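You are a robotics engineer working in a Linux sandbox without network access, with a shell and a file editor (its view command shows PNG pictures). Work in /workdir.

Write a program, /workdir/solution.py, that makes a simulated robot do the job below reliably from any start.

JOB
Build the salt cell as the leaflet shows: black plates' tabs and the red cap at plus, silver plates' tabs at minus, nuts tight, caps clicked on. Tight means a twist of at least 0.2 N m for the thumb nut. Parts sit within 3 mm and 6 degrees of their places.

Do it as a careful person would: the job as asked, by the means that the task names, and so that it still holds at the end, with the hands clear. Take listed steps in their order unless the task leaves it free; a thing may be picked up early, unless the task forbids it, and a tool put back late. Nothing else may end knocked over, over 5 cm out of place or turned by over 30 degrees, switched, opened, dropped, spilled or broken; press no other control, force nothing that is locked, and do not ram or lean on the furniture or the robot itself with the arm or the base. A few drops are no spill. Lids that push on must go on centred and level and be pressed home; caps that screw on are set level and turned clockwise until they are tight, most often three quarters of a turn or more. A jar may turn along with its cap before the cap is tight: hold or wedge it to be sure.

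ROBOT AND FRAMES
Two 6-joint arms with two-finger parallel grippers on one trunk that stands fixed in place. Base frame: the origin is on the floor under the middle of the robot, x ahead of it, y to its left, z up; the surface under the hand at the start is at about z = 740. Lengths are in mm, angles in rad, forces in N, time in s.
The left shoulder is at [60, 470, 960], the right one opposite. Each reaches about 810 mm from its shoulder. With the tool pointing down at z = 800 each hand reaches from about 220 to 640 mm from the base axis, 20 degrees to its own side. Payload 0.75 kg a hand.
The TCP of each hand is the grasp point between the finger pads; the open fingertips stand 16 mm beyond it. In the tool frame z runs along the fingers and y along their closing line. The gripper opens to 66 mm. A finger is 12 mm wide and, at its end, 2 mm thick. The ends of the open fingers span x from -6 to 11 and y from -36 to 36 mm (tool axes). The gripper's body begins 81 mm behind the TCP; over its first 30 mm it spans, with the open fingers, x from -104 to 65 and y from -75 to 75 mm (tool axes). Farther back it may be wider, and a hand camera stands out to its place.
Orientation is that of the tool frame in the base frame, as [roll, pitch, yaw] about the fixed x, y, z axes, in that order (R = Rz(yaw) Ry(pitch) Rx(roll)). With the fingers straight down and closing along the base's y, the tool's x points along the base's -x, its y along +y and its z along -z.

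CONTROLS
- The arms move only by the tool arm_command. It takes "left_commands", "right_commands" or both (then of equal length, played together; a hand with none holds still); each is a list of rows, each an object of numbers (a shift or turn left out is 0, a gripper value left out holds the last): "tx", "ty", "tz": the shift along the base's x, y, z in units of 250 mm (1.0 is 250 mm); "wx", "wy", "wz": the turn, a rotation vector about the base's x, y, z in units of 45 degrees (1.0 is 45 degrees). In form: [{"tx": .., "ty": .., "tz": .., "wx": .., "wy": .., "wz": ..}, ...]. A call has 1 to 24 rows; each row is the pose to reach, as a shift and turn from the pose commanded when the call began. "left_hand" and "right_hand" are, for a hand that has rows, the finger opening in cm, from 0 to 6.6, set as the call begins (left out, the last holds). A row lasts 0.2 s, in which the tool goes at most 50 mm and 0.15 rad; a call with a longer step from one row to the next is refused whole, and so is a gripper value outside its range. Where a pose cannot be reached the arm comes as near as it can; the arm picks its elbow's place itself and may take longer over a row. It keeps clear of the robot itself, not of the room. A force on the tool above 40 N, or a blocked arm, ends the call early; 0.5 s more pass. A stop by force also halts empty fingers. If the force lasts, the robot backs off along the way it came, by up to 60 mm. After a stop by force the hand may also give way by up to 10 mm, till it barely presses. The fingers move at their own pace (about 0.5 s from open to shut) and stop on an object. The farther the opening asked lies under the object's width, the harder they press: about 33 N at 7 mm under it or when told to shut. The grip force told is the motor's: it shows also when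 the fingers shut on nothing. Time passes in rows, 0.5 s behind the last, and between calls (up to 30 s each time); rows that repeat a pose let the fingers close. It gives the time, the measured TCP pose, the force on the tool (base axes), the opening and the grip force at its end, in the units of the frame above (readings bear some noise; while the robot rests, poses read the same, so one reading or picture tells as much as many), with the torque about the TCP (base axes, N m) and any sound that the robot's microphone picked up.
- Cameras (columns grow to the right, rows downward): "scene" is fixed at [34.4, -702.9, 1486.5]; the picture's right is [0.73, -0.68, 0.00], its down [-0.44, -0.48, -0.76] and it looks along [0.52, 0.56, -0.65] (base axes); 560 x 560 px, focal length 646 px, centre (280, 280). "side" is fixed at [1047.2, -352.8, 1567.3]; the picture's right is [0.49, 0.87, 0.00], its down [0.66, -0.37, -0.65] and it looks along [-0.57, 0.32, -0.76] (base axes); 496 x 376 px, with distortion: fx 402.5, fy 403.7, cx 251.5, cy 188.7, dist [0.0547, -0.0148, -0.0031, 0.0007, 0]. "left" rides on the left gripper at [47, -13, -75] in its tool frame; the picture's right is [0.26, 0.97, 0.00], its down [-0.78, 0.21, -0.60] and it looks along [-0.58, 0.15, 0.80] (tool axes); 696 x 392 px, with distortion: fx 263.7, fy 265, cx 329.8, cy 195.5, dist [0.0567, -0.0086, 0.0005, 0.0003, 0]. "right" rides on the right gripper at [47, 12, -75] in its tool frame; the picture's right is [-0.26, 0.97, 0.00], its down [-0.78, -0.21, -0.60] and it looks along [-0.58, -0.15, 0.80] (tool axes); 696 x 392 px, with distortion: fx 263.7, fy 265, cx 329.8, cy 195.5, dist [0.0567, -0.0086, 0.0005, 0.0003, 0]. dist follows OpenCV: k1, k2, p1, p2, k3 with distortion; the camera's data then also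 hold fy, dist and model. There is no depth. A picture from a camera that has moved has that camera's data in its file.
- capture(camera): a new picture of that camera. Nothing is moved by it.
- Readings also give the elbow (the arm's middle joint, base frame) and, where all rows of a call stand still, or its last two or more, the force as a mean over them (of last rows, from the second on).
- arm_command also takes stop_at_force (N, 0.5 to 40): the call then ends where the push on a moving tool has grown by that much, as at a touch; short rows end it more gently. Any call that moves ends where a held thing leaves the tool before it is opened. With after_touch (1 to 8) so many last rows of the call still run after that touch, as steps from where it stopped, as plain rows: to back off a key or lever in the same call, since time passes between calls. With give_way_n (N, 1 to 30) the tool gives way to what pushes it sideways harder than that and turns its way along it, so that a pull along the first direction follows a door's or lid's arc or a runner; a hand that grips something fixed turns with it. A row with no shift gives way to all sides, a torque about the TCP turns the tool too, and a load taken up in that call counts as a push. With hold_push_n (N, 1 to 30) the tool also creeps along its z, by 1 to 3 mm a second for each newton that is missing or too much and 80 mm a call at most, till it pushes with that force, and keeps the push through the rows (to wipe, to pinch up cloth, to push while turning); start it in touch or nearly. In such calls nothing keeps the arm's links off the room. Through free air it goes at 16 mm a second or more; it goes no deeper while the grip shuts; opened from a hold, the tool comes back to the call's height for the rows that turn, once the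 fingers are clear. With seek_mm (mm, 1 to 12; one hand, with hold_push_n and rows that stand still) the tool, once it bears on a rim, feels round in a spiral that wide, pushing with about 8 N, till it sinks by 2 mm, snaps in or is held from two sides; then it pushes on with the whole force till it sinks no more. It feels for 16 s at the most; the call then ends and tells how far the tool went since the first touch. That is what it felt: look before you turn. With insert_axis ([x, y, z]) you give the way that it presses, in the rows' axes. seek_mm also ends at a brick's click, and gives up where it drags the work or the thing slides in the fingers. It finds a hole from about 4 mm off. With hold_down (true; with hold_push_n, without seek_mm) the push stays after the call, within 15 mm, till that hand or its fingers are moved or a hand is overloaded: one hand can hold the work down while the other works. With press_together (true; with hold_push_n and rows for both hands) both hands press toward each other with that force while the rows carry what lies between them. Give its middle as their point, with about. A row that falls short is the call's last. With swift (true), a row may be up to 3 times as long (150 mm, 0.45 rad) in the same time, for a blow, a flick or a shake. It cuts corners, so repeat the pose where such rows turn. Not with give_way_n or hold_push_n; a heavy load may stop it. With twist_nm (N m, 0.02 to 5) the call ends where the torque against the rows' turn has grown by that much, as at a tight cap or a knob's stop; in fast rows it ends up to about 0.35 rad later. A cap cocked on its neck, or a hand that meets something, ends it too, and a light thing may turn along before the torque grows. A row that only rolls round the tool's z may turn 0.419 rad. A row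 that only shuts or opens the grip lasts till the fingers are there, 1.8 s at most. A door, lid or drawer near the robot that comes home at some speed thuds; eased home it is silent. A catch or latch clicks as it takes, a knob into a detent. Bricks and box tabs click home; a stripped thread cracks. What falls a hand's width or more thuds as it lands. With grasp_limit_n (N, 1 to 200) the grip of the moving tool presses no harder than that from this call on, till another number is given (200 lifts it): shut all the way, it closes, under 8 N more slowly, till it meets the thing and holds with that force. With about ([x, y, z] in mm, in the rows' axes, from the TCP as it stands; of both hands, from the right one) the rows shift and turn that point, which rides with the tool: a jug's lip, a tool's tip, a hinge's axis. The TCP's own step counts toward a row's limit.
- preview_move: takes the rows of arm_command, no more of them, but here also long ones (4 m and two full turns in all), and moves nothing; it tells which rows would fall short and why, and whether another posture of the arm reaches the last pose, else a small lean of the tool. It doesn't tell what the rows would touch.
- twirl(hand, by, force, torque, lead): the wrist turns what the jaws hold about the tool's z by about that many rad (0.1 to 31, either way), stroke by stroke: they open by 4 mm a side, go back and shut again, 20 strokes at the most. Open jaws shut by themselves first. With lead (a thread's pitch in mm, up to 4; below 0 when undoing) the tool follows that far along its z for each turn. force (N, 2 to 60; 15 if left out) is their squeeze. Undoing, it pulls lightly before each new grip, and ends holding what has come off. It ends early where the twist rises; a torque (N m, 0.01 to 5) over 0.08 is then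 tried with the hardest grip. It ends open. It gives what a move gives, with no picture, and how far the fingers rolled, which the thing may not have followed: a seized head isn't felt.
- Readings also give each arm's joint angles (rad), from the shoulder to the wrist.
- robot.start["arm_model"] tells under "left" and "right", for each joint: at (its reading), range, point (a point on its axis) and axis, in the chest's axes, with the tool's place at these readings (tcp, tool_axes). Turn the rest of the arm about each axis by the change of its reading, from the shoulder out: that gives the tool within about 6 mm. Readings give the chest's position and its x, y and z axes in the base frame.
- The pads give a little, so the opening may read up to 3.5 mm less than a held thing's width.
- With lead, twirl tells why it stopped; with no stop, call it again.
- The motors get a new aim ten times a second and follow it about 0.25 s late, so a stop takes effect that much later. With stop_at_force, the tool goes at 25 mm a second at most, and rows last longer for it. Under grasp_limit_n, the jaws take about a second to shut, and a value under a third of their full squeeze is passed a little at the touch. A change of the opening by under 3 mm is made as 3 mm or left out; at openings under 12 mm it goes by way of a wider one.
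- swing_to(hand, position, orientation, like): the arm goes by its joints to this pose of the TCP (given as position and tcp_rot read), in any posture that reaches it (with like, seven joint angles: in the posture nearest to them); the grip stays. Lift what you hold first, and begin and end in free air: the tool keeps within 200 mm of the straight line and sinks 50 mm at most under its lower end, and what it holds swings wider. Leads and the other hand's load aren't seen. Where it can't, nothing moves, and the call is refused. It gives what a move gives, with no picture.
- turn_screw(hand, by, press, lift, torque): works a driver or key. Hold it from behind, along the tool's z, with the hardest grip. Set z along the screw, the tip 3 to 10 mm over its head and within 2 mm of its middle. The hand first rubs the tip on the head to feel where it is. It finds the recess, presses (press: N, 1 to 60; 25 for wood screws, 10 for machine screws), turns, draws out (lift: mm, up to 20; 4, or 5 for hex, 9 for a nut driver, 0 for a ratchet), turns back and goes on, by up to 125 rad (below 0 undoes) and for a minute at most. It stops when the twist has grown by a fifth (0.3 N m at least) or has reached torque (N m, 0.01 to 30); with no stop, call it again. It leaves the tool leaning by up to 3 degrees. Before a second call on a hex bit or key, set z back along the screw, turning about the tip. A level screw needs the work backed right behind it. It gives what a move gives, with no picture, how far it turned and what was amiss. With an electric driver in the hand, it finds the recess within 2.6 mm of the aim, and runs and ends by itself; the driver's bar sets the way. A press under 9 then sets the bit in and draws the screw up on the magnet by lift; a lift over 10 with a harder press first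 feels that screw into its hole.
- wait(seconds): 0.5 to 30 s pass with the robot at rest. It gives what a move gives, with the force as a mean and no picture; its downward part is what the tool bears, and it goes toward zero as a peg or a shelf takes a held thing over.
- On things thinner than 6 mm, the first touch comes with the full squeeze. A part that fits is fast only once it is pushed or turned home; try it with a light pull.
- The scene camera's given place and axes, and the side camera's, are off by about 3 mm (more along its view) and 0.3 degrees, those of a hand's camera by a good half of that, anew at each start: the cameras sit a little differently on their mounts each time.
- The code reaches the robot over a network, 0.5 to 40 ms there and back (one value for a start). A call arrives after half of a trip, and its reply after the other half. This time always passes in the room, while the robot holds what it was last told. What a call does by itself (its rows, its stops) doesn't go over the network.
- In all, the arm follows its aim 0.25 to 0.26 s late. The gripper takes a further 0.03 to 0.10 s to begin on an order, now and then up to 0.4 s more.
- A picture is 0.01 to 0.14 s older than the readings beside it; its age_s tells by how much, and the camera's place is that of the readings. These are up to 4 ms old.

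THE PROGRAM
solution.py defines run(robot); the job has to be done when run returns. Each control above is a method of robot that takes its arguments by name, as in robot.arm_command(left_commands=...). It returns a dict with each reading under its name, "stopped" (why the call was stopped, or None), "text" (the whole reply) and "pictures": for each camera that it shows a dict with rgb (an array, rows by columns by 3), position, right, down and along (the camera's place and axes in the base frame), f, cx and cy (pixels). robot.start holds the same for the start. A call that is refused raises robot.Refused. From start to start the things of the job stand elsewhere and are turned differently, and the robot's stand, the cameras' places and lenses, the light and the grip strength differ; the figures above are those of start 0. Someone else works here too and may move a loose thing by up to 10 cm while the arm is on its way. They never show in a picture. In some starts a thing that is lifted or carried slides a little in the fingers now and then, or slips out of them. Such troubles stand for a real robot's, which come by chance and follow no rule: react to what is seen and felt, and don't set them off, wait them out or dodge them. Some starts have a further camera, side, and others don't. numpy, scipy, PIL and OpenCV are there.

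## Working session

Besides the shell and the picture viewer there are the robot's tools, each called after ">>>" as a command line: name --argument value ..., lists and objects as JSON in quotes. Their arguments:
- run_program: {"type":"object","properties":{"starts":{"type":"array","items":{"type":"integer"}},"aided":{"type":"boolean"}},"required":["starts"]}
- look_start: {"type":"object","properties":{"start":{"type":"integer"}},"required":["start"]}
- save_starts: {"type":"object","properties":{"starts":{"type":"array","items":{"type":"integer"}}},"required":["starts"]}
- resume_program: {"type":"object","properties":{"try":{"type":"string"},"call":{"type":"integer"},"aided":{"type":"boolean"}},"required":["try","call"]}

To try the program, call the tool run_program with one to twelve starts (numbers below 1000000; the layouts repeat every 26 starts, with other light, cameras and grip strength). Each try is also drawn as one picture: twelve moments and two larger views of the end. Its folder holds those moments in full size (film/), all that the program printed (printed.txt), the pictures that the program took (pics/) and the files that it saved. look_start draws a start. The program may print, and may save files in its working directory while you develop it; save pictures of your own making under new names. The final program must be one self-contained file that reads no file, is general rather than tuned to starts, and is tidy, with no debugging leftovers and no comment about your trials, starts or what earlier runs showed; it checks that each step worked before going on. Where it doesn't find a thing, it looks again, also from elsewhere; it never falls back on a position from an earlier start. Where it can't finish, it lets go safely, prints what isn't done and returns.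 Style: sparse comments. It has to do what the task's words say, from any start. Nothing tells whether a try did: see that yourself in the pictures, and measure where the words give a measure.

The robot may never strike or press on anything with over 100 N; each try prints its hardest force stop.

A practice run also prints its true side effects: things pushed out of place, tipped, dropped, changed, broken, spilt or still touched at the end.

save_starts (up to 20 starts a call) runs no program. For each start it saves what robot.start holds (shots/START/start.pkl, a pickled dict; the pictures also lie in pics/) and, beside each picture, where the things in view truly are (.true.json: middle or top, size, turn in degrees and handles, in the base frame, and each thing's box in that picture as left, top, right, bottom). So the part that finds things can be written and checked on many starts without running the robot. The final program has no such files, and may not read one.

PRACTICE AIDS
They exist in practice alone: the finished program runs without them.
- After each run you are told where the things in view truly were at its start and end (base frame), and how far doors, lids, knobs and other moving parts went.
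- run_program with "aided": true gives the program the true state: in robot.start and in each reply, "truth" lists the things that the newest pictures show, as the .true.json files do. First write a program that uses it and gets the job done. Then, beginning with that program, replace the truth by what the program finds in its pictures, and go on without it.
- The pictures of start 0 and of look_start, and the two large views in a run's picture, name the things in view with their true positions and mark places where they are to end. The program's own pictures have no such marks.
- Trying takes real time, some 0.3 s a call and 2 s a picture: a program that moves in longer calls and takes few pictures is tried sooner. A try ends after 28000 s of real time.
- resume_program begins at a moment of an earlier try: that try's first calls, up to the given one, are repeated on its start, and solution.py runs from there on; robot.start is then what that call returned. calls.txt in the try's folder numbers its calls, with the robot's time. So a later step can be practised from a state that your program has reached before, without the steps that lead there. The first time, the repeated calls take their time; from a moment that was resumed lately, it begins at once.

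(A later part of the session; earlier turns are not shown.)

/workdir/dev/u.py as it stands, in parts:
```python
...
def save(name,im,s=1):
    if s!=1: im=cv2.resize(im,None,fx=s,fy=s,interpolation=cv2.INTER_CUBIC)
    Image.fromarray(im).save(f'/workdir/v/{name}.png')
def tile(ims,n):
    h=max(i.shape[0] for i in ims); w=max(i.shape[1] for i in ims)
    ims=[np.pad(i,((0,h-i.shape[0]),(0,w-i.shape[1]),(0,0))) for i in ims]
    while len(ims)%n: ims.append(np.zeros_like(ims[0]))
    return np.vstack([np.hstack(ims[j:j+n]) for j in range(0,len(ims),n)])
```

```bash
cd /workdir; cat dev/src/a_geo.py dev/src/b_shape.py dev/src/c_view.py
```

```text
"""Builds the salt cell with two soft arms, guided by model fits in the hand cameras' pictures.

Lengths are in mm, poses are 4x4 matrices in the base frame, twists are (shift, turn).
"""
import cv2
import numpy as np
from numpy.linalg import inv, norm
from scipy.spatial.transform import Rotation

TABLE = 740.0
DEG = np.pi / 180
UP = np.array([0.0, 0.0, 1.0])


class Trouble(Exception):
    """A step that did not work out."""


# ---------------------------------------------------------------- geometry

def rot_x(a):
    c, s = np.cos(a), np.sin(a)
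    return np.array([[1, 0, 0], [0, c, -s], [0, s, c]])


def rot_y(a):
    c, s = np.cos(a), np.sin(a)
    return np.array([[c, 0, s], [0, 1, 0], [-s, 0, c]])


def rot_z(a):
    c, s = np.cos(a), np.sin(a)
    return np.array([[c, -s, 0], [s, c, 0], [0, 0, 1]])


def rot_of(vector):
    return cv2.Rodrigues(np.array(vector, float))[0]


def vector_of(R):
    return Rotation.from_matrix(R).as_rotvec()


def frame(p=(0, 0, 0), R=np.eye(3)):
    T = np.eye(4)
    T[:3, :3], T[:3, 3] = R, p
    return T


def carry(T, points):
    return np.asarray(points, float) @ T[:3, :3].T + T[:3, 3]


def shifted(T, by):
    return frame(T[:3, 3] + by, T[:3, :3])


def twisted(T, twist):
    return frame(T[:3, 3] + twist[:3], rot_of(twist[3:]) @ T[:3, :3])


def twist_between(A, B):
    return np.r_[B[:3, 3] - A[:3, 3], vector_of(B[:3, :3] @ A[:3, :3].T)]


def heading(v):
    return np.arctan2(v[1], v[0])


def wrapped(a, period=2 * np.pi):
    return (a + period / 2) % period - period / 2


def unit(v):
    return v / (norm(v, axis=-1, keepdims=True) + 1e-12)


def spread(shift, turn):
    """Covariance of a twist from standard deviations in mm and degrees."""
    return np.diag(np.r_[np.ones(3) * shift, np.ones(3) * turn * DEG] ** 2 + 1e-12)


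# ---------------------------------------------------------------- shapes

# Red minus green, blue minus green and log brightness, relative to the table's colour; then their spreads.
COLOURS = {
    'wood': (0.22, -0.24, -0.15, 0.09, 0.10, 0.40),
    'teal': (-0.50, 0.17, -0.35, 0.18, 0.10, 0.50),
    'white': (-0.03, 0.07, 0.25, 0.05, 0.07, 0.22),
    'rod': (-0.03, 0.05, 0.10, 0.08, 0.08, 0.30),
    'brass': (0.12, -0.52, -0.35, 0.16, 0.22, 0.50),
    'black': (-0.04, 0.11, -0.90, 0.10, 0.12, 0.40),
    'silver': (-0.08, 0.14, 0.05, 0.04, 0.05, 0.30),
    'blue': (-0.41, 0.53, -0.05, 0.16, 0.18, 0.45),
    'yellow': (0.14, -0.58, -0.05, 0.10, 0.22, 0.40),
    'red': (0.85, 0.02, -0.45, 0.30, 0.12, 0.45),
    'jet': (0.0, 0.05, -1.30, 0.10, 0.10, 0.45),
}
MATERIALS = list(COLOURS)
PALETTE = np.array([COLOURS[m] for m in MATERIALS])


class Solid:
    """An upright box or cylinder, with upright holes (x, y, radius). Only `edges` are looked for."""

    def __init__(self, material, x, y, z, rounded=False, holes=(), edges='top side'):
        self.material = MATERIALS.index(material)
        self.lo, self.hi = np.array([x, y, z], float).T
        self.rounded, self.holes, self.edges = rounded, holes, edges
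        self.middle = (self.lo + self.hi) / 2
        self.radius = (self.hi[0] - self.lo[0]) / 2

    def hit(self, origin, rays):
        """Distance along each ray to this solid, infinite for a miss."""
        with np.errstate(divide='ignore', invalid='ignore'):
            a, b = (self.lo - origin) / rays, (self.hi - origin) / rays
            near, far = np.minimum(a, b), np.maximum(a, b)
            enter, leave = near.max(1), far.min(1)
            if self.rounded:
                first, last = self._circle(origin, rays, self.middle[:2], self.radius)
                enter, leave = np.maximum(near[:, 2], first), np.minimum(far[:, 2], last)
            for x, y, radius in self.holes:
                first, last = self._circle(origin, rays, (x, y), radius)
                enter = np.where((first < enter) & (enter < last), last, enter)
            return np.where((enter < leave) & (enter > 0), enter, np.inf)

    @staticmethod
    def _circle(origin, rays, centre, radius):
        o, d = origin[:2] - centre, rays[:, :2]
        a, b = (d * d).sum(1), d @ o
        root = np.sqrt(b * b - a * (o @ o - radius ** 2))
        return (-b - root) / a, (-b + root) / a

    def outline(self, eye):
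        """Rows of point, tangent and a direction that leads off the face, for the edges seen from `eye`."""
        rows = []

        def line(a, b, out):
            count = int(max(2, min(norm(b - a) / 2, 30)))
            for k in (np.arange(count) + 0.5) / count:
                rows.append(np.r_[a + (b - a) * (0.06 + 0.88 * k), unit(b - a), out])

        def circle(x, y, z, radius, sign, count):
            for a in np.arange(count) * 2 * np.pi / count:
                c, s = np.cos(a), np.sin(a)
                rows.append([x + radius * c, y + radius * s, z, -s, c, 0, sign * c, sign * s, 0])

        above = eye[2] > self.middle[2]
        z0, z1 = (self.lo[2], self.hi[2]) if above else (self.hi[2], self.lo[2])
        if 'top' in self.edges:
            for x, y, radius in self.holes:
                circle(x, y, z1, radius, -1, 20)
        if self.rounded:
            if 'top' in self.edges:
                circle(*self.middle[:2], z1, self.radius, 1, int(12 + 3 * self.radius))
            away = eye[:2] - self.middle[:2]
            if 'side' in self.edges and norm(away) > self.radius:
                for sign in (-1, 1):
                    out = rot_z(heading(away) + sign * np.arccos(self.radius / norm(away)))[:, 0]
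                    foot = np.r_[self.middle[:2], 0] + out * self.radius
                    line(foot + z0 * UP, foot + z1 * UP, out)
        else:
            corners = np.array([[x, y, 0] for x, y in zip(
                (self.lo[0], self.hi[0], self.hi[0], self.lo[0]), (self.lo[1], self.lo[1], self.hi[1], self.hi[1]))])
            for a, b in zip(corners, np.roll(corners, -1, 0)):
                out = np.cross(unit(b - a), UP)
                facing = out @ (eye - a) > 0
                if 'top' in self.edges and not (facing and 'foot' in self.edges):
                    line(a + z1 * UP, b + z1 * UP, out)
                elif facing and 'foot' in self.edges:
                    line(a + z0 * UP, b + z0 * UP, np.sign(z0 - z1) * UP)
        return np.array(rows, float).reshape(-1, 9)


def box(material, x, y, z, **more):
    return Solid(material, x, y, z, **more)


def cylinder(material, x, y, radius, z, **more):
    return Solid(material, (x - radius, x + radius), (y - radius, y + radius), z, rounded=True, **more)


# ---------------------------------------------------------------- pictures

# One finger in the tool frame, y counted outward from its pad: the tip, the waist and the knuckle.
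FINGER_TIP = np.array([[-2.3, 0.2, 16], [7.9, 0.2, 16], [7.5, 2.1, 16], [-2.3, 2.1, 16]])
FINGER_WAIST = np.array([[-17.8, 4.3, -30], [17.2, 4.3, -30], [17.2, 21.2, -30], [-17.8, 21.2, -30]])
FINGER_KNUCKLE = np.array([[17, 2, -30], [20, 22, -32], [25, 42, -48], [29, 2, -48], [29, 42, -62],
                           [-26, 4, -62], [-26, 42, -62], [-18, 4, -30]])


def colour_features(rgb):
    light = rgb.mean(-1) + 0.15
    return np.stack([(rgb[..., 0] - rgb[..., 1]) / light, (rgb[..., 2] - rgb[..., 1]) / light,
                     np.log(np.maximum(light, 0.05) / 1.15)], -1)


def strangeness(features, material):
    """How many spreads a colour lies from a material's."""
    row = PALETTE[MATERIALS.index(material) if isinstance(material, str) else material]
    return norm((features - row[..., :3]) / row[..., 3:], axis=-1)


class Body:
    """Solids at a pose. `doubt` is the pose's covariance where a fit may move it."""

    def __init__(self, solids, pose, doubt=None, held=False):
        self.solids, self.pose, self.doubt, self.held = solids, pose, doubt, held
        self.sought = self.found = 0
        self.sure = doubt

    @property
    def place(self):
        return self.pose[:3, 3]

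    @property
    def match(self):
        return self.found / max(self.sought, 12)


class View:
    """A picture. Its camera sits at `mount` on a carrier (a tool, or the camera itself) at `pose`."""

    def __init__(self, picture, pose, mount=np.eye(4), doubt=None, opening=None):
        self.rgb = np.asarray(picture['rgb'], np.float32)
        self.focal = np.array([picture['f'], picture.get('fy', picture['f'])], float)
        self.centre = np.array([picture['cx'], picture['cy']], float)
        self.lens = np.array(picture.get('dist', np.zeros(5)), float)
        self.pose, self.mount, self.doubt, self.opening = pose, mount, doubt, opening
        self.sure = doubt
        self.free = np.zeros(self.rgb.shape[:2], np.uint8)
        self.free[3:-3, 3:-3] = 1
        if opening is not None:
            self.mask_fingers()

    @property
    def camera(self):
        return self.pose @ self.mount

    def pixels(self, points, camera=None):
        p = carry(inv(self.camera if camera is None else camera), points)
        x, y = np.moveaxis(np.clip(p[..., :2] / np.maximum(p[..., 2:], 1), -1.9, 1.9), -1, 0)
        k1, k2, p1, p2, k3 = self.lens
        r2 = x * x + y * y
        scale = 1 + r2 * (k1 + r2 * (k2 + r2 * k3))
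        bent = [x * scale + 2 * p1 * x * y + p2 * (r2 + 2 * x * x), y * scale + p1 * (r2 + 2 * y * y) + 2 * p2 * x * y]
        return np.where(p[..., 2:] > 5, np.stack(bent, -1) * self.focal + self.centre, -99)

    def rays(self, pixels):
        flat = (np.asarray(pixels, float).reshape(-1, 1, 2) - self.centre) / self.focal
        flat = cv2.undistortPoints(flat, np.eye(3), self.lens)[:, 0]
        return unit(np.c_[flat, np.ones(len(flat))] @ self.camera[:3, :3].T)

    def ground(self, pixels, z):
        rays, eye = self.rays(pixels), self.camera[:3, 3]
        return eye + rays * ((z - eye[2]) / np.minimum(rays[:, 2], -1e-3))[:, None]

    def mask_fingers(self):
        for side in (-1, 1):
            for part in (np.r_[FINGER_TIP, FINGER_WAIST], FINGER_KNUCKLE):
                points = (part + [0, self.opening / 2, 0]) * [1, side, 1]
                p = carry(inv(self.mount), points)
                hull = cv2.convexHull((p[:, :2] / np.maximum(p[:, 2:], 4)).astype(np.float32))[:, 0]
                rim = np.concatenate([np.linspace(a, b, 30) for a, b in zip(hull, np.roll(hull, -1, 0))])
                rim = np.round(self.pixels(np.c_[rim, np.ones(len(rim))] * 50, np.eye(4))).astype(np.int32)
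                cv2.fillPoly(self.free, [rim], 0)
                cv2.polylines(self.free, [rim], True, 0, 5)

    @staticmethod
    def sample(image, pixels, interpolation=cv2.INTER_LINEAR):
        flat = np.asarray(pixels, np.float32).reshape(-1, 2)
        grid = np.pad(flat, ((0, -len(flat) % 512 or 512), (0, 0))).reshape(-1, 512, 2)
        values = cv2.remap(image, grid[..., 0].copy(), grid[..., 1].copy(), interpolation)
        return values.reshape(-1, *image.shape[2:])[:len(flat)].reshape(np.shape(pixels)[:-1] + image.shape[2:])

    def visible(self, pixels):
        return self.sample(self.free, pixels, cv2.INTER_NEAREST) > 0

    def table_colour(self):
        x, y = np.meshgrid(np.arange(270, 720, 6.0), np.arange(-600, 450, 6.0))
        pixels = self.pixels(np.stack([x, y, np.full_like(x, TABLE)], -1).reshape(-1, 3))
        seen = self.sample(self.rgb, pixels[self.visible(pixels)])
        seen = seen[(np.ptp(seen, axis=1) < 0.3 * seen.mean(1)) & (seen.mean(1) > 70)]
        return np.percentile(seen, 60, axis=0) if len(seen) > 200 else None

    def balance(self, white):
        self.image = (self.rgb / white).astype(np.float32)

    def cast(self, bodies, rays):
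        """Distance and material of what each ray meets first."""
        depth, material = np.full(len(rays), np.inf), np.full(len(rays), -1)
        for body in bodies:
            origin, local = carry(inv(body.pose), self.camera[:3, 3]), rays @ body.pose[:3, :3]
            for solid in body.solids:
                distance = solid.hit(origin, local)
                nearer = distance < depth
                depth[nearer], material[nearer] = distance[nearer], solid.material
        return depth, material

    def model_edges(self, bodies):
        """The bodies' edges that should show: point, pixel, outward normal, pixels per mm, material, body."""
        eye = self.camera[:3, 3]
        rows = [np.zeros((0, 11))]
        for index, body in enumerate(bodies):
            R = body.pose[:3, :3]
            for solid in body.solids:
                o = solid.outline(carry(inv(body.pose), eye))
                rows.append(np.c_[carry(body.pose, o[:, :3]), o[:, 3:6] @ R.T, o[:, 6:] @ R.T,
                                  np.tile([solid.material, index], (len(o), 1))])
        rows = np.concatenate(rows)
        rows = rows[self.visible(self.pixels(rows[:, :3]))]
        points, tangents, outward = rows[:, :3], rows[:, 3:6], rows[:, 6:9]
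        material, owner = rows[:, 9].astype(int), rows[:, 10].astype(int)
        pixels = self.pixels(points)
        slopes = np.stack([(self.pixels(points + step) - pixels) * 20 for step in np.eye(3) / 20], -1)
        normals = unit(np.einsum('nij,nj->ni', slopes, tangents))[:, ::-1] * [1, -1]
        gain = np.einsum('ni,nij->nj', normals, slopes)
        sign = np.sign((gain * outward).sum(1))[:, None]
        normals, gain = normals * sign, gain * sign
        keep = np.ones(len(rows), bool)
        if len(rows):
            distance = norm(points - eye, axis=1)
            depth, inside = self.cast(bodies, self.rays(pixels - 1.2 * normals))
            behind, outside = self.cast(bodies, self.rays(pixels + 1.2 * normals))
            keep = (inside == material) & (abs(depth - distance) < 4) & (behind > distance - 2.5)
            keep &= (outside != material) | (norm(outward @ UP[:, None], axis=1) < 2) & self.creases(material, behind, distance)
        return [a[keep] for a in (points, pixels, normals, gain, material, owner)]

    @staticmethod
    def creases(material, behind, distance):
        """Light parts show a rim even against their own flank."""
        return np.isin(material, [MATERIALS.index('white'), MATERIALS.index('yellow')]) & (behind < distance + 6)

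    def picture_edges(self, pixels, normals, material, reach):
        """The three best steps in colour along each normal: their offsets in pixels and their weights."""
        steps = np.arange(-reach - 2.5, reach + 2.6, 0.5)
        line = pixels[:, None] + steps[:, None] * normals[:, None]
        along = (normals[:, ::-1] * [1, -1])[:, None]
        rgb = sum(self.sample(self.image, line + k * along) for k in (-1, 0, 1)) / 3
        free = self.visible(line)
        change = rgb[:, 2:] - rgb[:, :-2]
        change = (change[:, 2:] + 2 * change[:, 1:-1] + change[:, :-2])[:, 2:-2] / 4
        grey = change.mean(-1, keepdims=True)
        size = norm(grey + 2 * (change - grey), axis=-1)
        before, at, after = size[:, :-2], size[:, 1:-1], size[:, 2:]
        offsets = steps[5:-5] + 0.25 * np.clip((after - before) / (2 * at - before - after + 1e-6), -1, 1)
        odd = strangeness(colour_features(rgb), material[:, None])
        inner, outer = odd[:, 1:-9], odd[:, 9:-1]
        weight = (at >= before) & (at > after) & free[:, 1:-9] & free[:, 9:-1] & free[:, 5:-5]
        weight = weight * at ** 2 / (at ** 2 + 0.07 ** 2) / (1 + (inner / 3) ** 4) / (1 + np.exp(np.clip(2 * (inner - outer), -9, 9)))
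        best = np.argsort(-weight, axis=1)[:, :3]
        return np.take_along_axis(offsets, best, 1), np.take_along_axis(weight, best, 1)

    def fit(self, bodies, rounds=3):
        """Moves the camera and the bodies, each within its doubt, till their edges lie on the picture's."""
        loose = [thing for thing in (self, *bodies) if thing.doubt is not None]
        first = [thing.pose for thing in loose]
        prior = np.zeros((6 * len(loose),) * 2)
        for k, thing in enumerate(loose):
            prior[6 * k:6 * k + 6, 6 * k:6 * k + 6] = thing.doubt
        grips = [(body, inv(self.pose) @ body.pose) for body in bodies if body.held]
        knowledge, total, belief = inv(prior), np.zeros(len(prior)), prior
        for number in range(rounds):
            points, pixels, normals, gain, material, owner = self.model_edges(bodies)
            for body in bodies:
                body.sought = body.found = 0
            if len(points) < 6:
                break
            J = np.zeros((len(points), len(prior)))
            for k, thing in enumerate(loose):
                moved = -1.0 * np.array([not b.held for b in bodies]) if thing is self else np.array([b is thing for b in bodies])
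                J[:, 6 * k:6 * k + 6] = moved[owner, None] * np.c_[gain, np.cross(points - thing.pose[:3, 3], gain)]
            scatter = np.sqrt(((J @ belief) * J).sum(1))
            reach = int(np.clip(2.5 * np.percentile(scatter, 90) + 2, 3, 30))
            offsets, weights = self.picture_edges(pixels, normals, material, reach)
            step, information, agreed = agree(J, offsets, weights, total, knowledge, belief, reach)
            total += step
            belief = inv(knowledge + information / (30 if number == 0 and reach > 6 else 1))
            for k, thing in enumerate(loose):
                thing.pose = twisted(first[k], total[6 * k:6 * k + 6])
                thing.sure = inv(knowledge + information)[6 * k:6 * k + 6, 6 * k:6 * k + 6]
            for body, grip in grips:
                if body.doubt is None:
                    body.pose = self.pose @ grip
                else:
                    body.pose = self.pose @ inv(first[0]) @ body.pose if self.doubt is not None else body.pose
            for index, body in enumerate(bodies):
                body.sought, body.found = int((owner == index).sum()), float(agreed[owner == index].sum())
            self.last = (points, pixels, normals, gain, material, owner, offsets - (J @ step)[:, None], weights, J @ step)


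def agree(J, offsets, weights, total, knowledge, belief, reach):
    """The step that most edge candidates agree on, the information they give, and each edge's support."""
    def support(steps, width):
        miss = offsets - (steps @ J.T)[..., None]
        return weights * np.exp(-0.5 * (miss / width) ** 2)

    def cost(steps, width):
        drift = ((total + steps) @ knowledge * (total + steps)).sum(-1)
        return drift / 2 - np.log(support(steps, width).max(-1) + 0.15).sum(-1) / 3

    starts = np.zeros((1, J.shape[1]))
    if reach > 6:
        draws = np.random.default_rng(0).standard_normal((300, J.shape[1])) @ np.linalg.cholesky(belief).T
        starts = np.r_[starts, draws[np.argsort(cost(draws, reach / 6))[:4]]]
    results = []
    for step in starts:
        for width in np.geomspace(max(reach / 4, 1.0), 0.6, 9):
            share = support(step, width)
            share = share / (share.sum(1, keepdims=True) + 0.08)
            trust = (share * weights).sum(1) / (1.5 * width) ** 2
            target = (share * offsets).sum(1) / (share.sum(1) + 1e-9)
            information = J.T @ (J * trust[:, None])
            step = np.linalg.solve(knowledge + information, J.T @ (trust * target) - knowledge @ total)
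        results.append((cost(step, 0.8), step, information))
    _, step, information = min(results, key=lambda r: r[0])
    return step, information, np.minimum(support(step, 1.0).max(1) * 2.5, 1)
```

```bash
cd /workdir; cat dev/eng.py dev/t1.py dev/u.py dev/an4.py dev/e3.py
```

```text
import os,glob
for f in sorted(glob.glob('/workdir/dev/src/[a-c]_*.py')): exec(compile(open(f).read(),f,'exec'))
import pickle,json
from PIL import Image
np.set_printoptions(precision=2,suppress=True,linewidth=170)
def camof(p): return frame(p['position'],Rotation.from_matrix(np.array([p['right'],p['down'],p['along']]).T).as_matrix())
def toolof(r,h): return frame(r[h+'_position'],Rotation.from_euler('xyz',r[h+'_tcp_rot']).as_matrix())
def draw(v,bodies,s=2,box=None):
    im=cv2.resize((v.rgb*np.where(v.free>0,1,.6)[...,None]).astype(np.uint8),None,fx=s,fy=s,interpolation=cv2.INTER_CUBIC)
    pts,px,n,g,m,o=v.model_edges(bodies)
    if len(px):
        off,w=v.picture_edges(px,n,m,3);ok=(w*np.exp(-.5*off**2)).max(1)>.2
        for p,k in zip(px,ok): cv2.circle(im,tuple(np.round((p+.5)*s-.5).astype(int)),1,(0,255,0) if k else (255,0,255),-1)
    if box is not None: im=im[int(box[1]*s):int(box[3]*s),int(box[0]*s):int(box[2]*s)]
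    return im
from u import save,tile
from eng import *
G0=dict(jx=60,jy0=-95,jy1=160,jz=6,tx=12,ty=24,bx=24,by0=-70,bz=18,hx=38,hy0=86,hy1=130,hz=58,lx=21,ly=101,ls=8,py=120,pr=3,pz=71,ry=40,rr=3,rz=90,oz=26,ox=21,
  ph=40,phr=4,pl0=-66,pl1=66,pw=25,tl=86,tw0=10,tw1=25,bhr=3.5,rhr=3.5,rR=8.5,nhr=3,nR=12,nz=15,bw=14,bl=60,lz=0.1)
def cell(g):
    g=type('G',(),g)
    return [box('wood',(-g.jx,g.jx),(g.jy0,g.jy1),(0,g.jz),edges='top foot'),
      box('wood',(-g.tx,g.tx),(g.jy0-g.ty,g.jy1+g.ty),(0,g.jz),edges='top foot'),
      box('teal',(-g.bx,g.bx),(g.by0,g.hy0+5),(g.jz,g.bz),edges='top foot'),
      box('teal',(-g.hx,g.hx),(g.hy0,g.hy1),(g.jz,g.hz),edges='top'),
      *[box('wood',(s*29-4,s*29+4),(-67,-37),(g.jz,18),edges='') for s in(-1,1)],box('wood',(-20,20),(-79,-71),(g.jz,18),edges=''),
      *[box('wood',(s*43-4,s*43+4),(92,124),(g.jz,18),edges='') for s in(-1,1)],
      *[box('white',(s*g.lx-g.ls,s*g.lx+g.ls),(g.ly-g.ls,g.ly+g.ls),(g.hz,g.hz+g.lz),edges='top') for s in(-1,1)],
      *[cylinder('brass',s*g.ox,g.py,g.pr,(g.hz,g.pz)) for s in(-1,1)],
      *[cylinder('teal',0,s*g.ry,9,(g.bz,g.oz),edges='') for s in(-1,1)],
      *[cylinder('rod',0,s*g.ry,g.rr,(g.oz,g.rz)) for s in(-1,1)]]
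def part(name,g):
    g=type('G',(),g)
    if 'plate' in name:
        m,s=('black',1) if 'anode' in name else('silver',-1)
        return [box(m,(-g.pw,g.pw),(g.pl0,g.pl1),(0,2),holes=[(0,-g.ph,g.phr),(0,g.ph,g.phr)],edges='top foot'),box(m,sorted((s*g.tw0,s*g.tw1)),(g.pl1-5,g.tl),(0,2),edges='top foot')]
    if 'bar' in name: return [box('blue',(-g.bw,g.bw),(-g.bl,g.bl),(0,8),holes=[(0,-g.ph,g.bhr),(0,g.ph,g.bhr)],edges='top foot')]
    if 'ring' in name: return [cylinder('white',0,0,g.rR,(0,8),holes=[(0,0,g.rhr)],edges='top')]
    return [cylinder('yellow',0,0,g.nR,(0,g.nz),holes=[(0,0,g.nhr)],edges='top')]
def tpose(t):
    y=t['yaw']*DEG;c=np.array(t['centre'],float);c[2]=t['foot_top_z'][0]
    if 'plate' in t['name']:
        R=rot_z(y+np.pi/2);return frame(c-R[:,1]*10,R)
    return frame(c,rot_z(y-np.pi/2))
from u import truth,start
CELL0={7:(547,-197),19:(598,-37),0:(551,-93)}
if __name__=='__main__':
    st=7
    L=pickle.load(open(f'/workdir/runs/006_start{st}/log.pkl','rb'))
    T=truth(st);ims=[]
    import time
    for l in [l for l in L if l['tag']=='cal'][::18]:
        h=l['h'];tl=toolof(l['r'],h);v=View(l['pic'],tl,inv(tl)@camof(l['pic']),spread(5,2.5),l['r'][h+'_gripper_width']);v.balance(v.table_colour())
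        B=[Body(cell(G0),frame((*CELL0[st],740)))]+[Body(part(t['name'],G0),tpose(t)) for t in T]
        t0=time.time();v.fit(B,4);d=twist_between(tl,v.pose)
        print(h,d[:3],d[3:]/DEG,sum(b.found for b in B)/sum(b.sought for b in B),time.time()-t0)
        ims.append(draw(v,B,1.3))
    save('a',tile(ims,2))
import numpy as np,cv2,pickle,json,glob
from PIL import Image
from scipy.spatial.transform import Rotation as Rot
np.set_printoptions(precision=2,suppress=True,linewidth=170)
def K(p): return np.array([[p['f'],0,p['cx']],[0,p.get('fy',p['f']),p['cy']],[0,0,1.]])
def D(p): return np.array(p.get('dist',np.zeros(5)),float)
def CR(p): return Rot.from_matrix(np.array([p['right'],p['down'],p['along']]).T).as_matrix()
def proj(p,X,R=None,c=None):
    R=CR(p) if R is None else R; c=np.array(p['position']) if c is None else c
    Y=(np.atleast_2d(X)-c)@R
    return cv2.projectPoints(Y.astype(float),np.zeros(3),np.zeros(3),K(p),D(p))[0][:,0]
def back(p,uv,z,R=None,c=None):
    R=CR(p) if R is None else R; c=np.array(p['position']) if c is None else c
    n=cv2.undistortPoints(np.array(uv,float).reshape(-1,1,2),K(p),D(p))[:,0]
    d=np.c_[n,np.ones(len(n))]@R.T
    return c+d*((z-c[2])/d[:,2])[:,None]
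def start(i): return pickle.load(open(f'/workdir/shots/{i}/start.pkl','rb'))
def truth(i):
    th={}
    for f in glob.glob(f'/workdir/shots/{i}/pics/*.true.json'):
        for t in json.load(open(f))['things']: th[(t['name'],tuple(t['centre']))]=t
    return list(th.values())
def save(name,im,s=1):
    if s!=1: im=cv2.resize(im,None,fx=s,fy=s,interpolation=cv2.INTER_CUBIC)
    Image.fromarray(im).save(f'/workdir/v/{name}.png')
def tile(ims,n):
    h=max(i.shape[0] for i in ims); w=max(i.shape[1] for i in ims)
    ims=[np.pad(i,((0,h-i.shape[0]),(0,w-i.shape[1]),(0,0))) for i in ims]
    while len(ims)%n: ims.append(np.zeros_like(ims[0]))
    return np.vstack([np.hstack(ims[j:j+n]) for j in range(0,len(ims),n)])
from u import *
from xlib import *
np.set_printoptions(precision=1,suppress=True,linewidth=170)
IDX=[0,1,3,4,5,6]
def qr(r,h): return np.array(r[h+'_joint angles'])[IDX]*SG[h]
def grav(q):
    # gravity torque of unit masses at elbow, wrist, and tool middle, per joint
    R0=rz(q[0]);R1=R0@ry(q[1]);pe=R1@[59.55,0,300];R2=R1@ry(q[2]);pw=pe+R2[:,2]*LF
    R3=R2@rz(q[3]);R4=R3@ry(q[4]);R5=R4@rz(q[5]);pt=pw+R5[:,2]*100
    ax=[np.array([0,0,1.]),R0[:,1],R0[:,1],R2[:,2],R3[:,1],R5[:,2]];o=[pe*0,pe*0,pe,pw,pw,pw]
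    T=np.zeros((6,4))
    for j in range(6):
        for k,(p,first) in enumerate([(pe,2),(pw,3),(pt,6)]):
            if j<first: T[j,k]=np.cross(p-o[j],[0,0,-1])@ax[j]/300
        T[j,3]=np.cross(R5[:,0],[0,0,-1])@ax[j]
    return T
if __name__=='__main__':
 for st in (7,19,0):
  L=pickle.load(open(f'/workdir/runs/006_start{st}/log.pkl','rb'))
  for h in SH:
    M=[l for l in L if l['kind']=='move' and l['h']==h]
    rows=[]
    for a,b in zip(M,M[1:]):
        if b['tag']=='small':
            u=ik(h,*b['cmd']);u0=ik(h,*a['cmd']);q=qr(b['r'],h)
            rows.append((np.sign(u-u0),(u-q)*1e3,grav(q),q,(q-qr(a['r'],h))*1e3,(q-ik(h,*pose(b['r'],h)))*1e3))
    S=np.array([r[0] for r in rows]);E=np.array([r[1] for r in rows]);G=np.array([r[2] for r in rows])
    print(st,h,'q-ik',np.mean([r[5] for r in rows],0),np.std([r[5] for r in rows],0))
    for j in range(6):
        g=G[:,j,:3]@[1,1,1]
        A=np.c_[np.ones(len(g)),g,S[:,j],S[:,j]*np.abs(g)]
        c=np.linalg.lstsq(A,E[:,j],rcond=None)[0]
        print('  ',j,c,'res',np.std(E[:,j]-A@c).round(1),'g',g.min().round(2),g.max().round(2),'half',(np.abs(E[0::2,j]-E[1::2,j])/2).mean().round(1),(np.abs(E[0::2,j]-E[1::2,j])/2).std().round(1))
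def run(robot):
    b=Bot(robot)
    rng=np.random.default_rng(1)
    body=np.array([[x,y,z] for x in(-104,65) for y in(-75,75) for z in(-81,-111)]+[[0,0,16]])
    park={'left':[300,480,1000],'right':[300,-480,1000]}
    for h in SH: b.go(h,park[h],tool(0,0),joint=True)
    for w in (6.6,5,3.5,2.4,1.7,0,6.6):
        for h in SH:
            b.go(h,park[h],hand=w,extra=4); b.cap(h,'finger')
    amp=np.array([.02,.04,.025,.04,.03,.04])
    for h in('right','left'):
        sg=1 if h=='left' else -1
        C=[]
        while len(C)<26:
            tgt=np.array([rng.uniform(480,620),rng.uniform(-60,300) if sg>0 else rng.uniform(-420,20),750])
            rad=np.degrees(np.arctan2(*(tgt-SH[h])[1::-1]))
            R=tool(rad+rng.uniform(-70,70),rng.uniform(0,50),rng.choice([0,180,180,rng.uniform(-180,180)]))
            look=R@[-.58,0,.8]
            if look[2]>-.6: continue
            p=tgt-look*rng.uniform(170,290)-R@[47,0,-75]
            q=ik(h,p,R)
            if q is None or q[2]<.8 or q[4]<.25 or q[4]>1.9 or abs(q[5])>2.9 or abs(q[3])>1.6 or (body@R.T+p)[:,2].min()<865 or p[0]>610: continue
            C.append(q)
        C.sort(key=lambda q:q[5])
        for q in C:
            p,R=fk(h,q);p0,R0=b.cmd[h]
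            if abs(ik(h,p0,R0)[5]-q[5])>.5 or abs(ik(h,p0,R0)[3]-q[3])>.8:
                mid=(ik(h,p0,R0)+q)/2; mid[1]-=.15
                b.go(h,*fk(h,mid),joint=True)
            s=rng.choice([-1,1],6)
            b.go(h,*fk(h,q-s*amp),joint=True,tag='big')
            b.rows(h,[fk(h,q+s*amp*k) for k in(0,.5,1)],tag='small'); b.cap(h,'cal')
            b.rows(h,[fk(h,q+s*amp*k) for k in(0,-.5,-1)],tag='small'); b.cap(h,'cal')
        mid=(ik(h,*b.cmd[h])+ik(h,np.array(park[h],float),tool(0,0)))/2; mid[1]-=.15
        b.go(h,*fk(h,mid),joint=True)
        b.go(h,park[h],tool(0,0),joint=True)
    b.cap('scene','clear');b.cap('side','clear')
    dump()
```

View /workdir/start0/pics/000_scene.png

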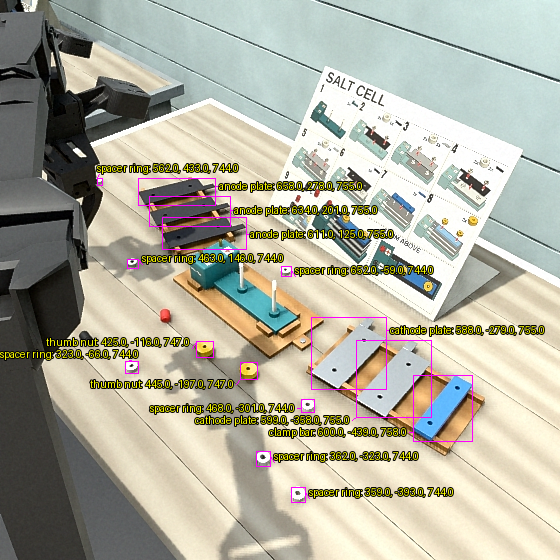

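```bash
cd /workdir/dev; python t1.py; cat /workdir/shots/7/pics/000_scene.true.json | head -c 2500
```

```text
right [-0.99 -0.92  0.03] [ 2.91 -1.63 -1.67] 0.9702980246005827 0.17448687553405762
right [-7.2   2.95 -4.88] [ 3.23 -0.46 -1.32] 0.7801951762932373 0.19085931777954102
right [  3.3  -11.62   2.35] [ 2.66 -1.91 -3.12] 0.828276788353038 0.2228071689605713
left [ 2.96  2.72 -2.53] [-0.91  2.22 -0.63] 0.7658893642795087 0.2321772575378418
left [ 5.78 -1.25  0.72] [-2.06  2.   -0.44] 0.9523994945708433 0.18550944328308105
left [ 6.25 12.83 -3.53] [-0.25  2.07  2.13] 0.8442952801907925 0.22031188011169434
{"time_s": 0.0, "things": [{"name": "anode plate", "centre": [590.0, 226.0, 755.0], "size": [152.0, 50.0, 2.0], "yaw": -174.0, "tilt": 0, "foot_top_z": [754.0, 756.0], "box": [190, 166, 261, 201]}, {"name": "spacer ring", "centre": [375.0, -15.0, 744.0], "size": [17.0, 17.0, 8.0], "yaw": 43.0, "tilt": 0, "foot_top_z": [740.0, 748.0], "box": [174, 288, 184, 297]}, {"name": "spacer ring", "centre": [580.0, -507.0, 744.0], "size": [17.0, 17.0, 8.0], "yaw": 58.0, "tilt": 0, "foot_top_z": [740.0, 748.0], "box": [405, 443, 417, 454]}, {"name": "cathode plate", "centre": [695.0, -354.0, 755.0], "size": [152.0, 50.0, 2.0], "yaw": -169.0, "tilt": 0, "foot_top_z": [754.0, 756.0], "box": [376, 322, 447, 383]}, {"name": "spacer ring", "centre": [477.0, 100.0, 744.0], "size": [17.0, 17.0, 8.0], "yaw": 4.0, "tilt": 0, "foot_top_z": [740.0, 748.0], "box": [199, 233, 208, 242]}, {"name": "spacer ring", "centre": [434.0, -501.0, 744.0], "size": [17.0, 17.0, 8.0], "yaw": 39.0, "tilt": 0, "foot_top_z": [740.0, 748.0], "box": [327, 477, 338, 490]}, {"name": "anode plate", "centre": [598.0, 147.0, 755.0], "size": [152.0, 50.0, 2.0], "yaw": -174.0, "tilt": 0, "foot_top_z": [754.0, 756.0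], "box": [209, 186, 281, 222]}, {"name": "spacer ring", "centre": [379.0, 215.0, 744.0], "size": [17.0, 17.0, 8.0], "yaw": 123.0, "tilt": 0, "foot_top_z": [740.0, 748.0], "box": [134, 215, 142, 223]}, {"name": "spacer ring", "centre": [349.0, -106.0, 744.0], "size": [17.0, 17.0, 8.0], "yaw": 163.0, "tilt": 0, "foot_top_z": [740.0, 748.0], "box": [180, 325, 190, 335]}, {"name": "cathode plate", "centre": [711.0, -432.0, 755.0], "size": [152.0, 50.0, 2.0], "yaw": -169.0, "tilt": 0, "foot_top_z": [754.0, 756.0], "box": [409, 349, 481, 413]}, {"name": "spacer ring", "centre": [359.0, 90.0, 744.0], "size": [17.0, 17.0, 8.0], "yaw": -49.0, "tilt": 0, "foot_top_z": [740.0, 748.0], "box": [147, 256, 156, 265]}, {"name": "spacer ring", "centre": [440.0, -187.0, 744.0], "size": [17.0, 17.0, 8.0], "yaw": -49.0, "tilt": 0, "foot_top_z": [740.0, 748.0], "box": [243, 338, 253, 348]}, {"name": "anode plate", "centre": [607.0, 67.0, 755.0], "size": [152.0, 50.0, 2.0], "yaw": -174.0, "tilt": 0, "foot_top_z": [754.0, 756.0], "box": [229, 206, 302, 245]}, {"name": "clamp bar", "centre": [716.0, -513.0, 758.0], "size": [120.0, 28.0, 8.0], "yaw": 11.0, "tilt": 0, "foot_top_z": [754.0, 762.0], "box": [450, 388, 510, 440]}, {"name": "thumb nut", "centre": [343.0, -215.0, 747.0], "size": [24.0, 24.0, 15.0], "yaw": -107
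```

View /workdir/v/leaf0.png

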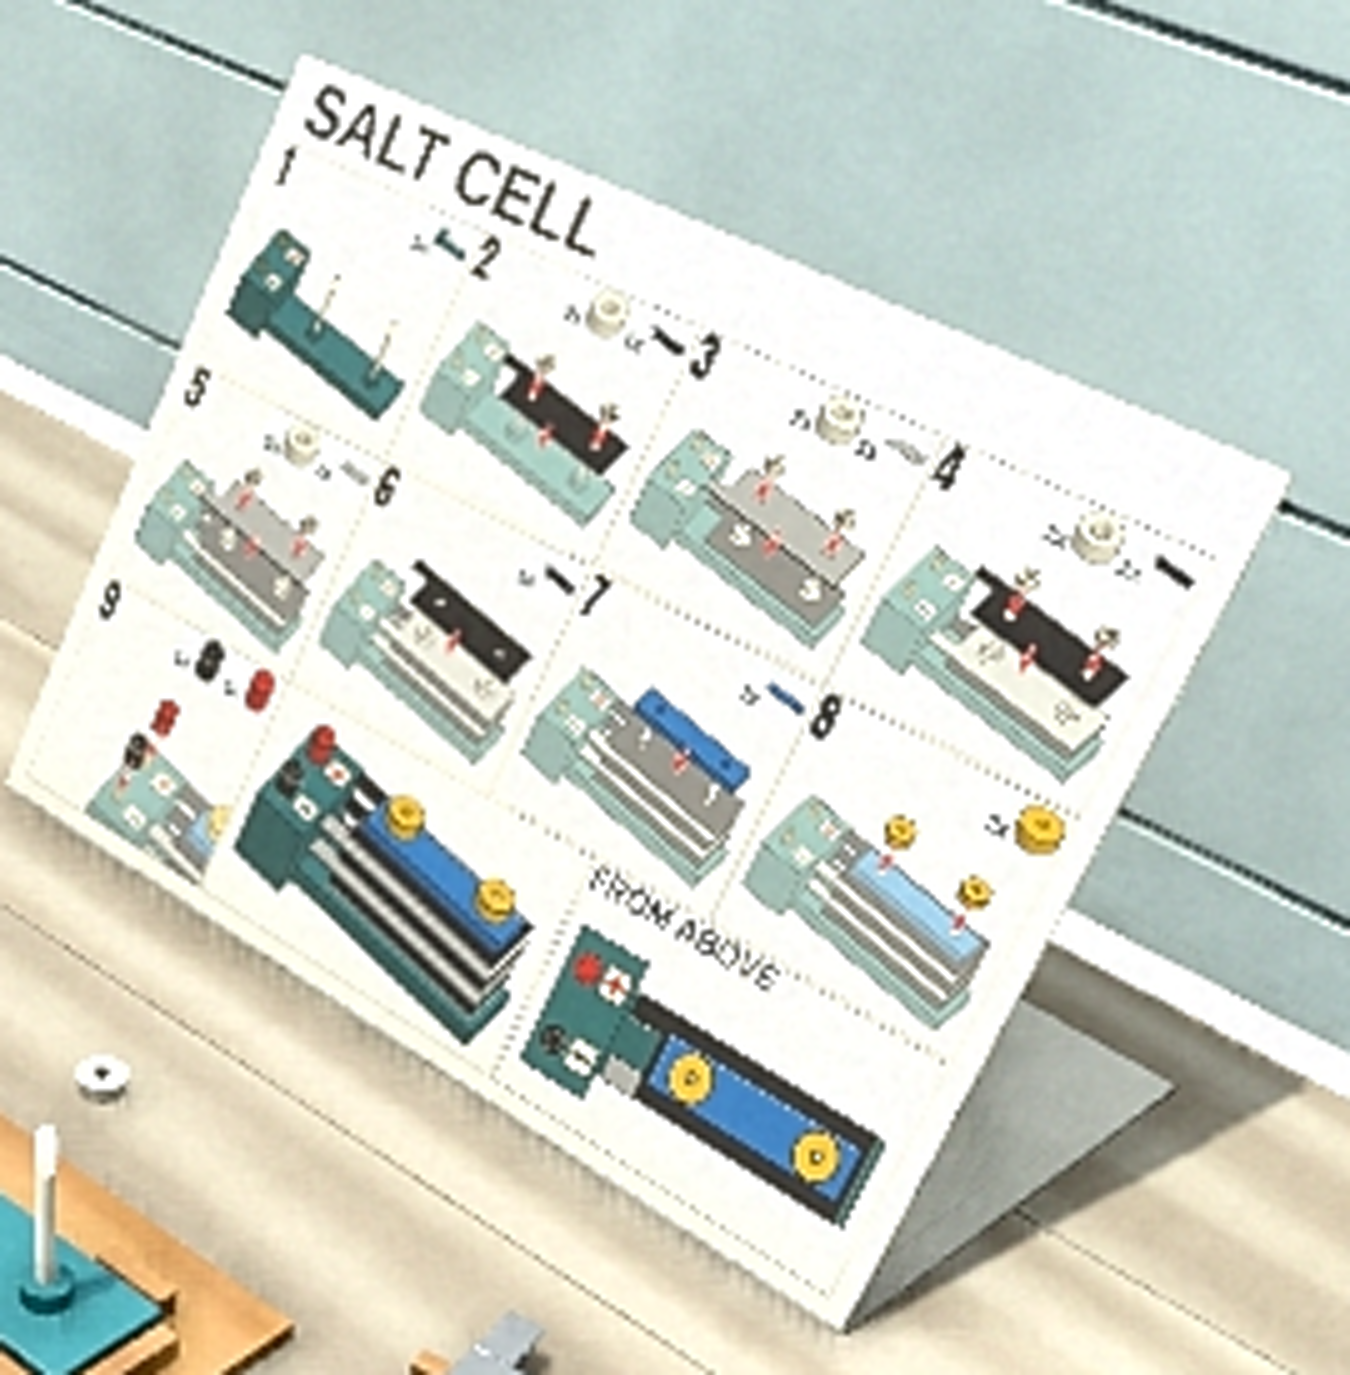

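```bash
cd /workdir/dev; cat > t2.py <<'E'
from t1 import *
L=pickle.load(open('/workdir/runs/005_start7/log.pkl','rb'))
C=[l for l in L if l['tag']=='cell' and l['kind']=='cap']
print(len(C))
save('a',tile([l['pic']['rgb'] for l in C[:12]],3))
E
python t2.py
```

```text
26
```

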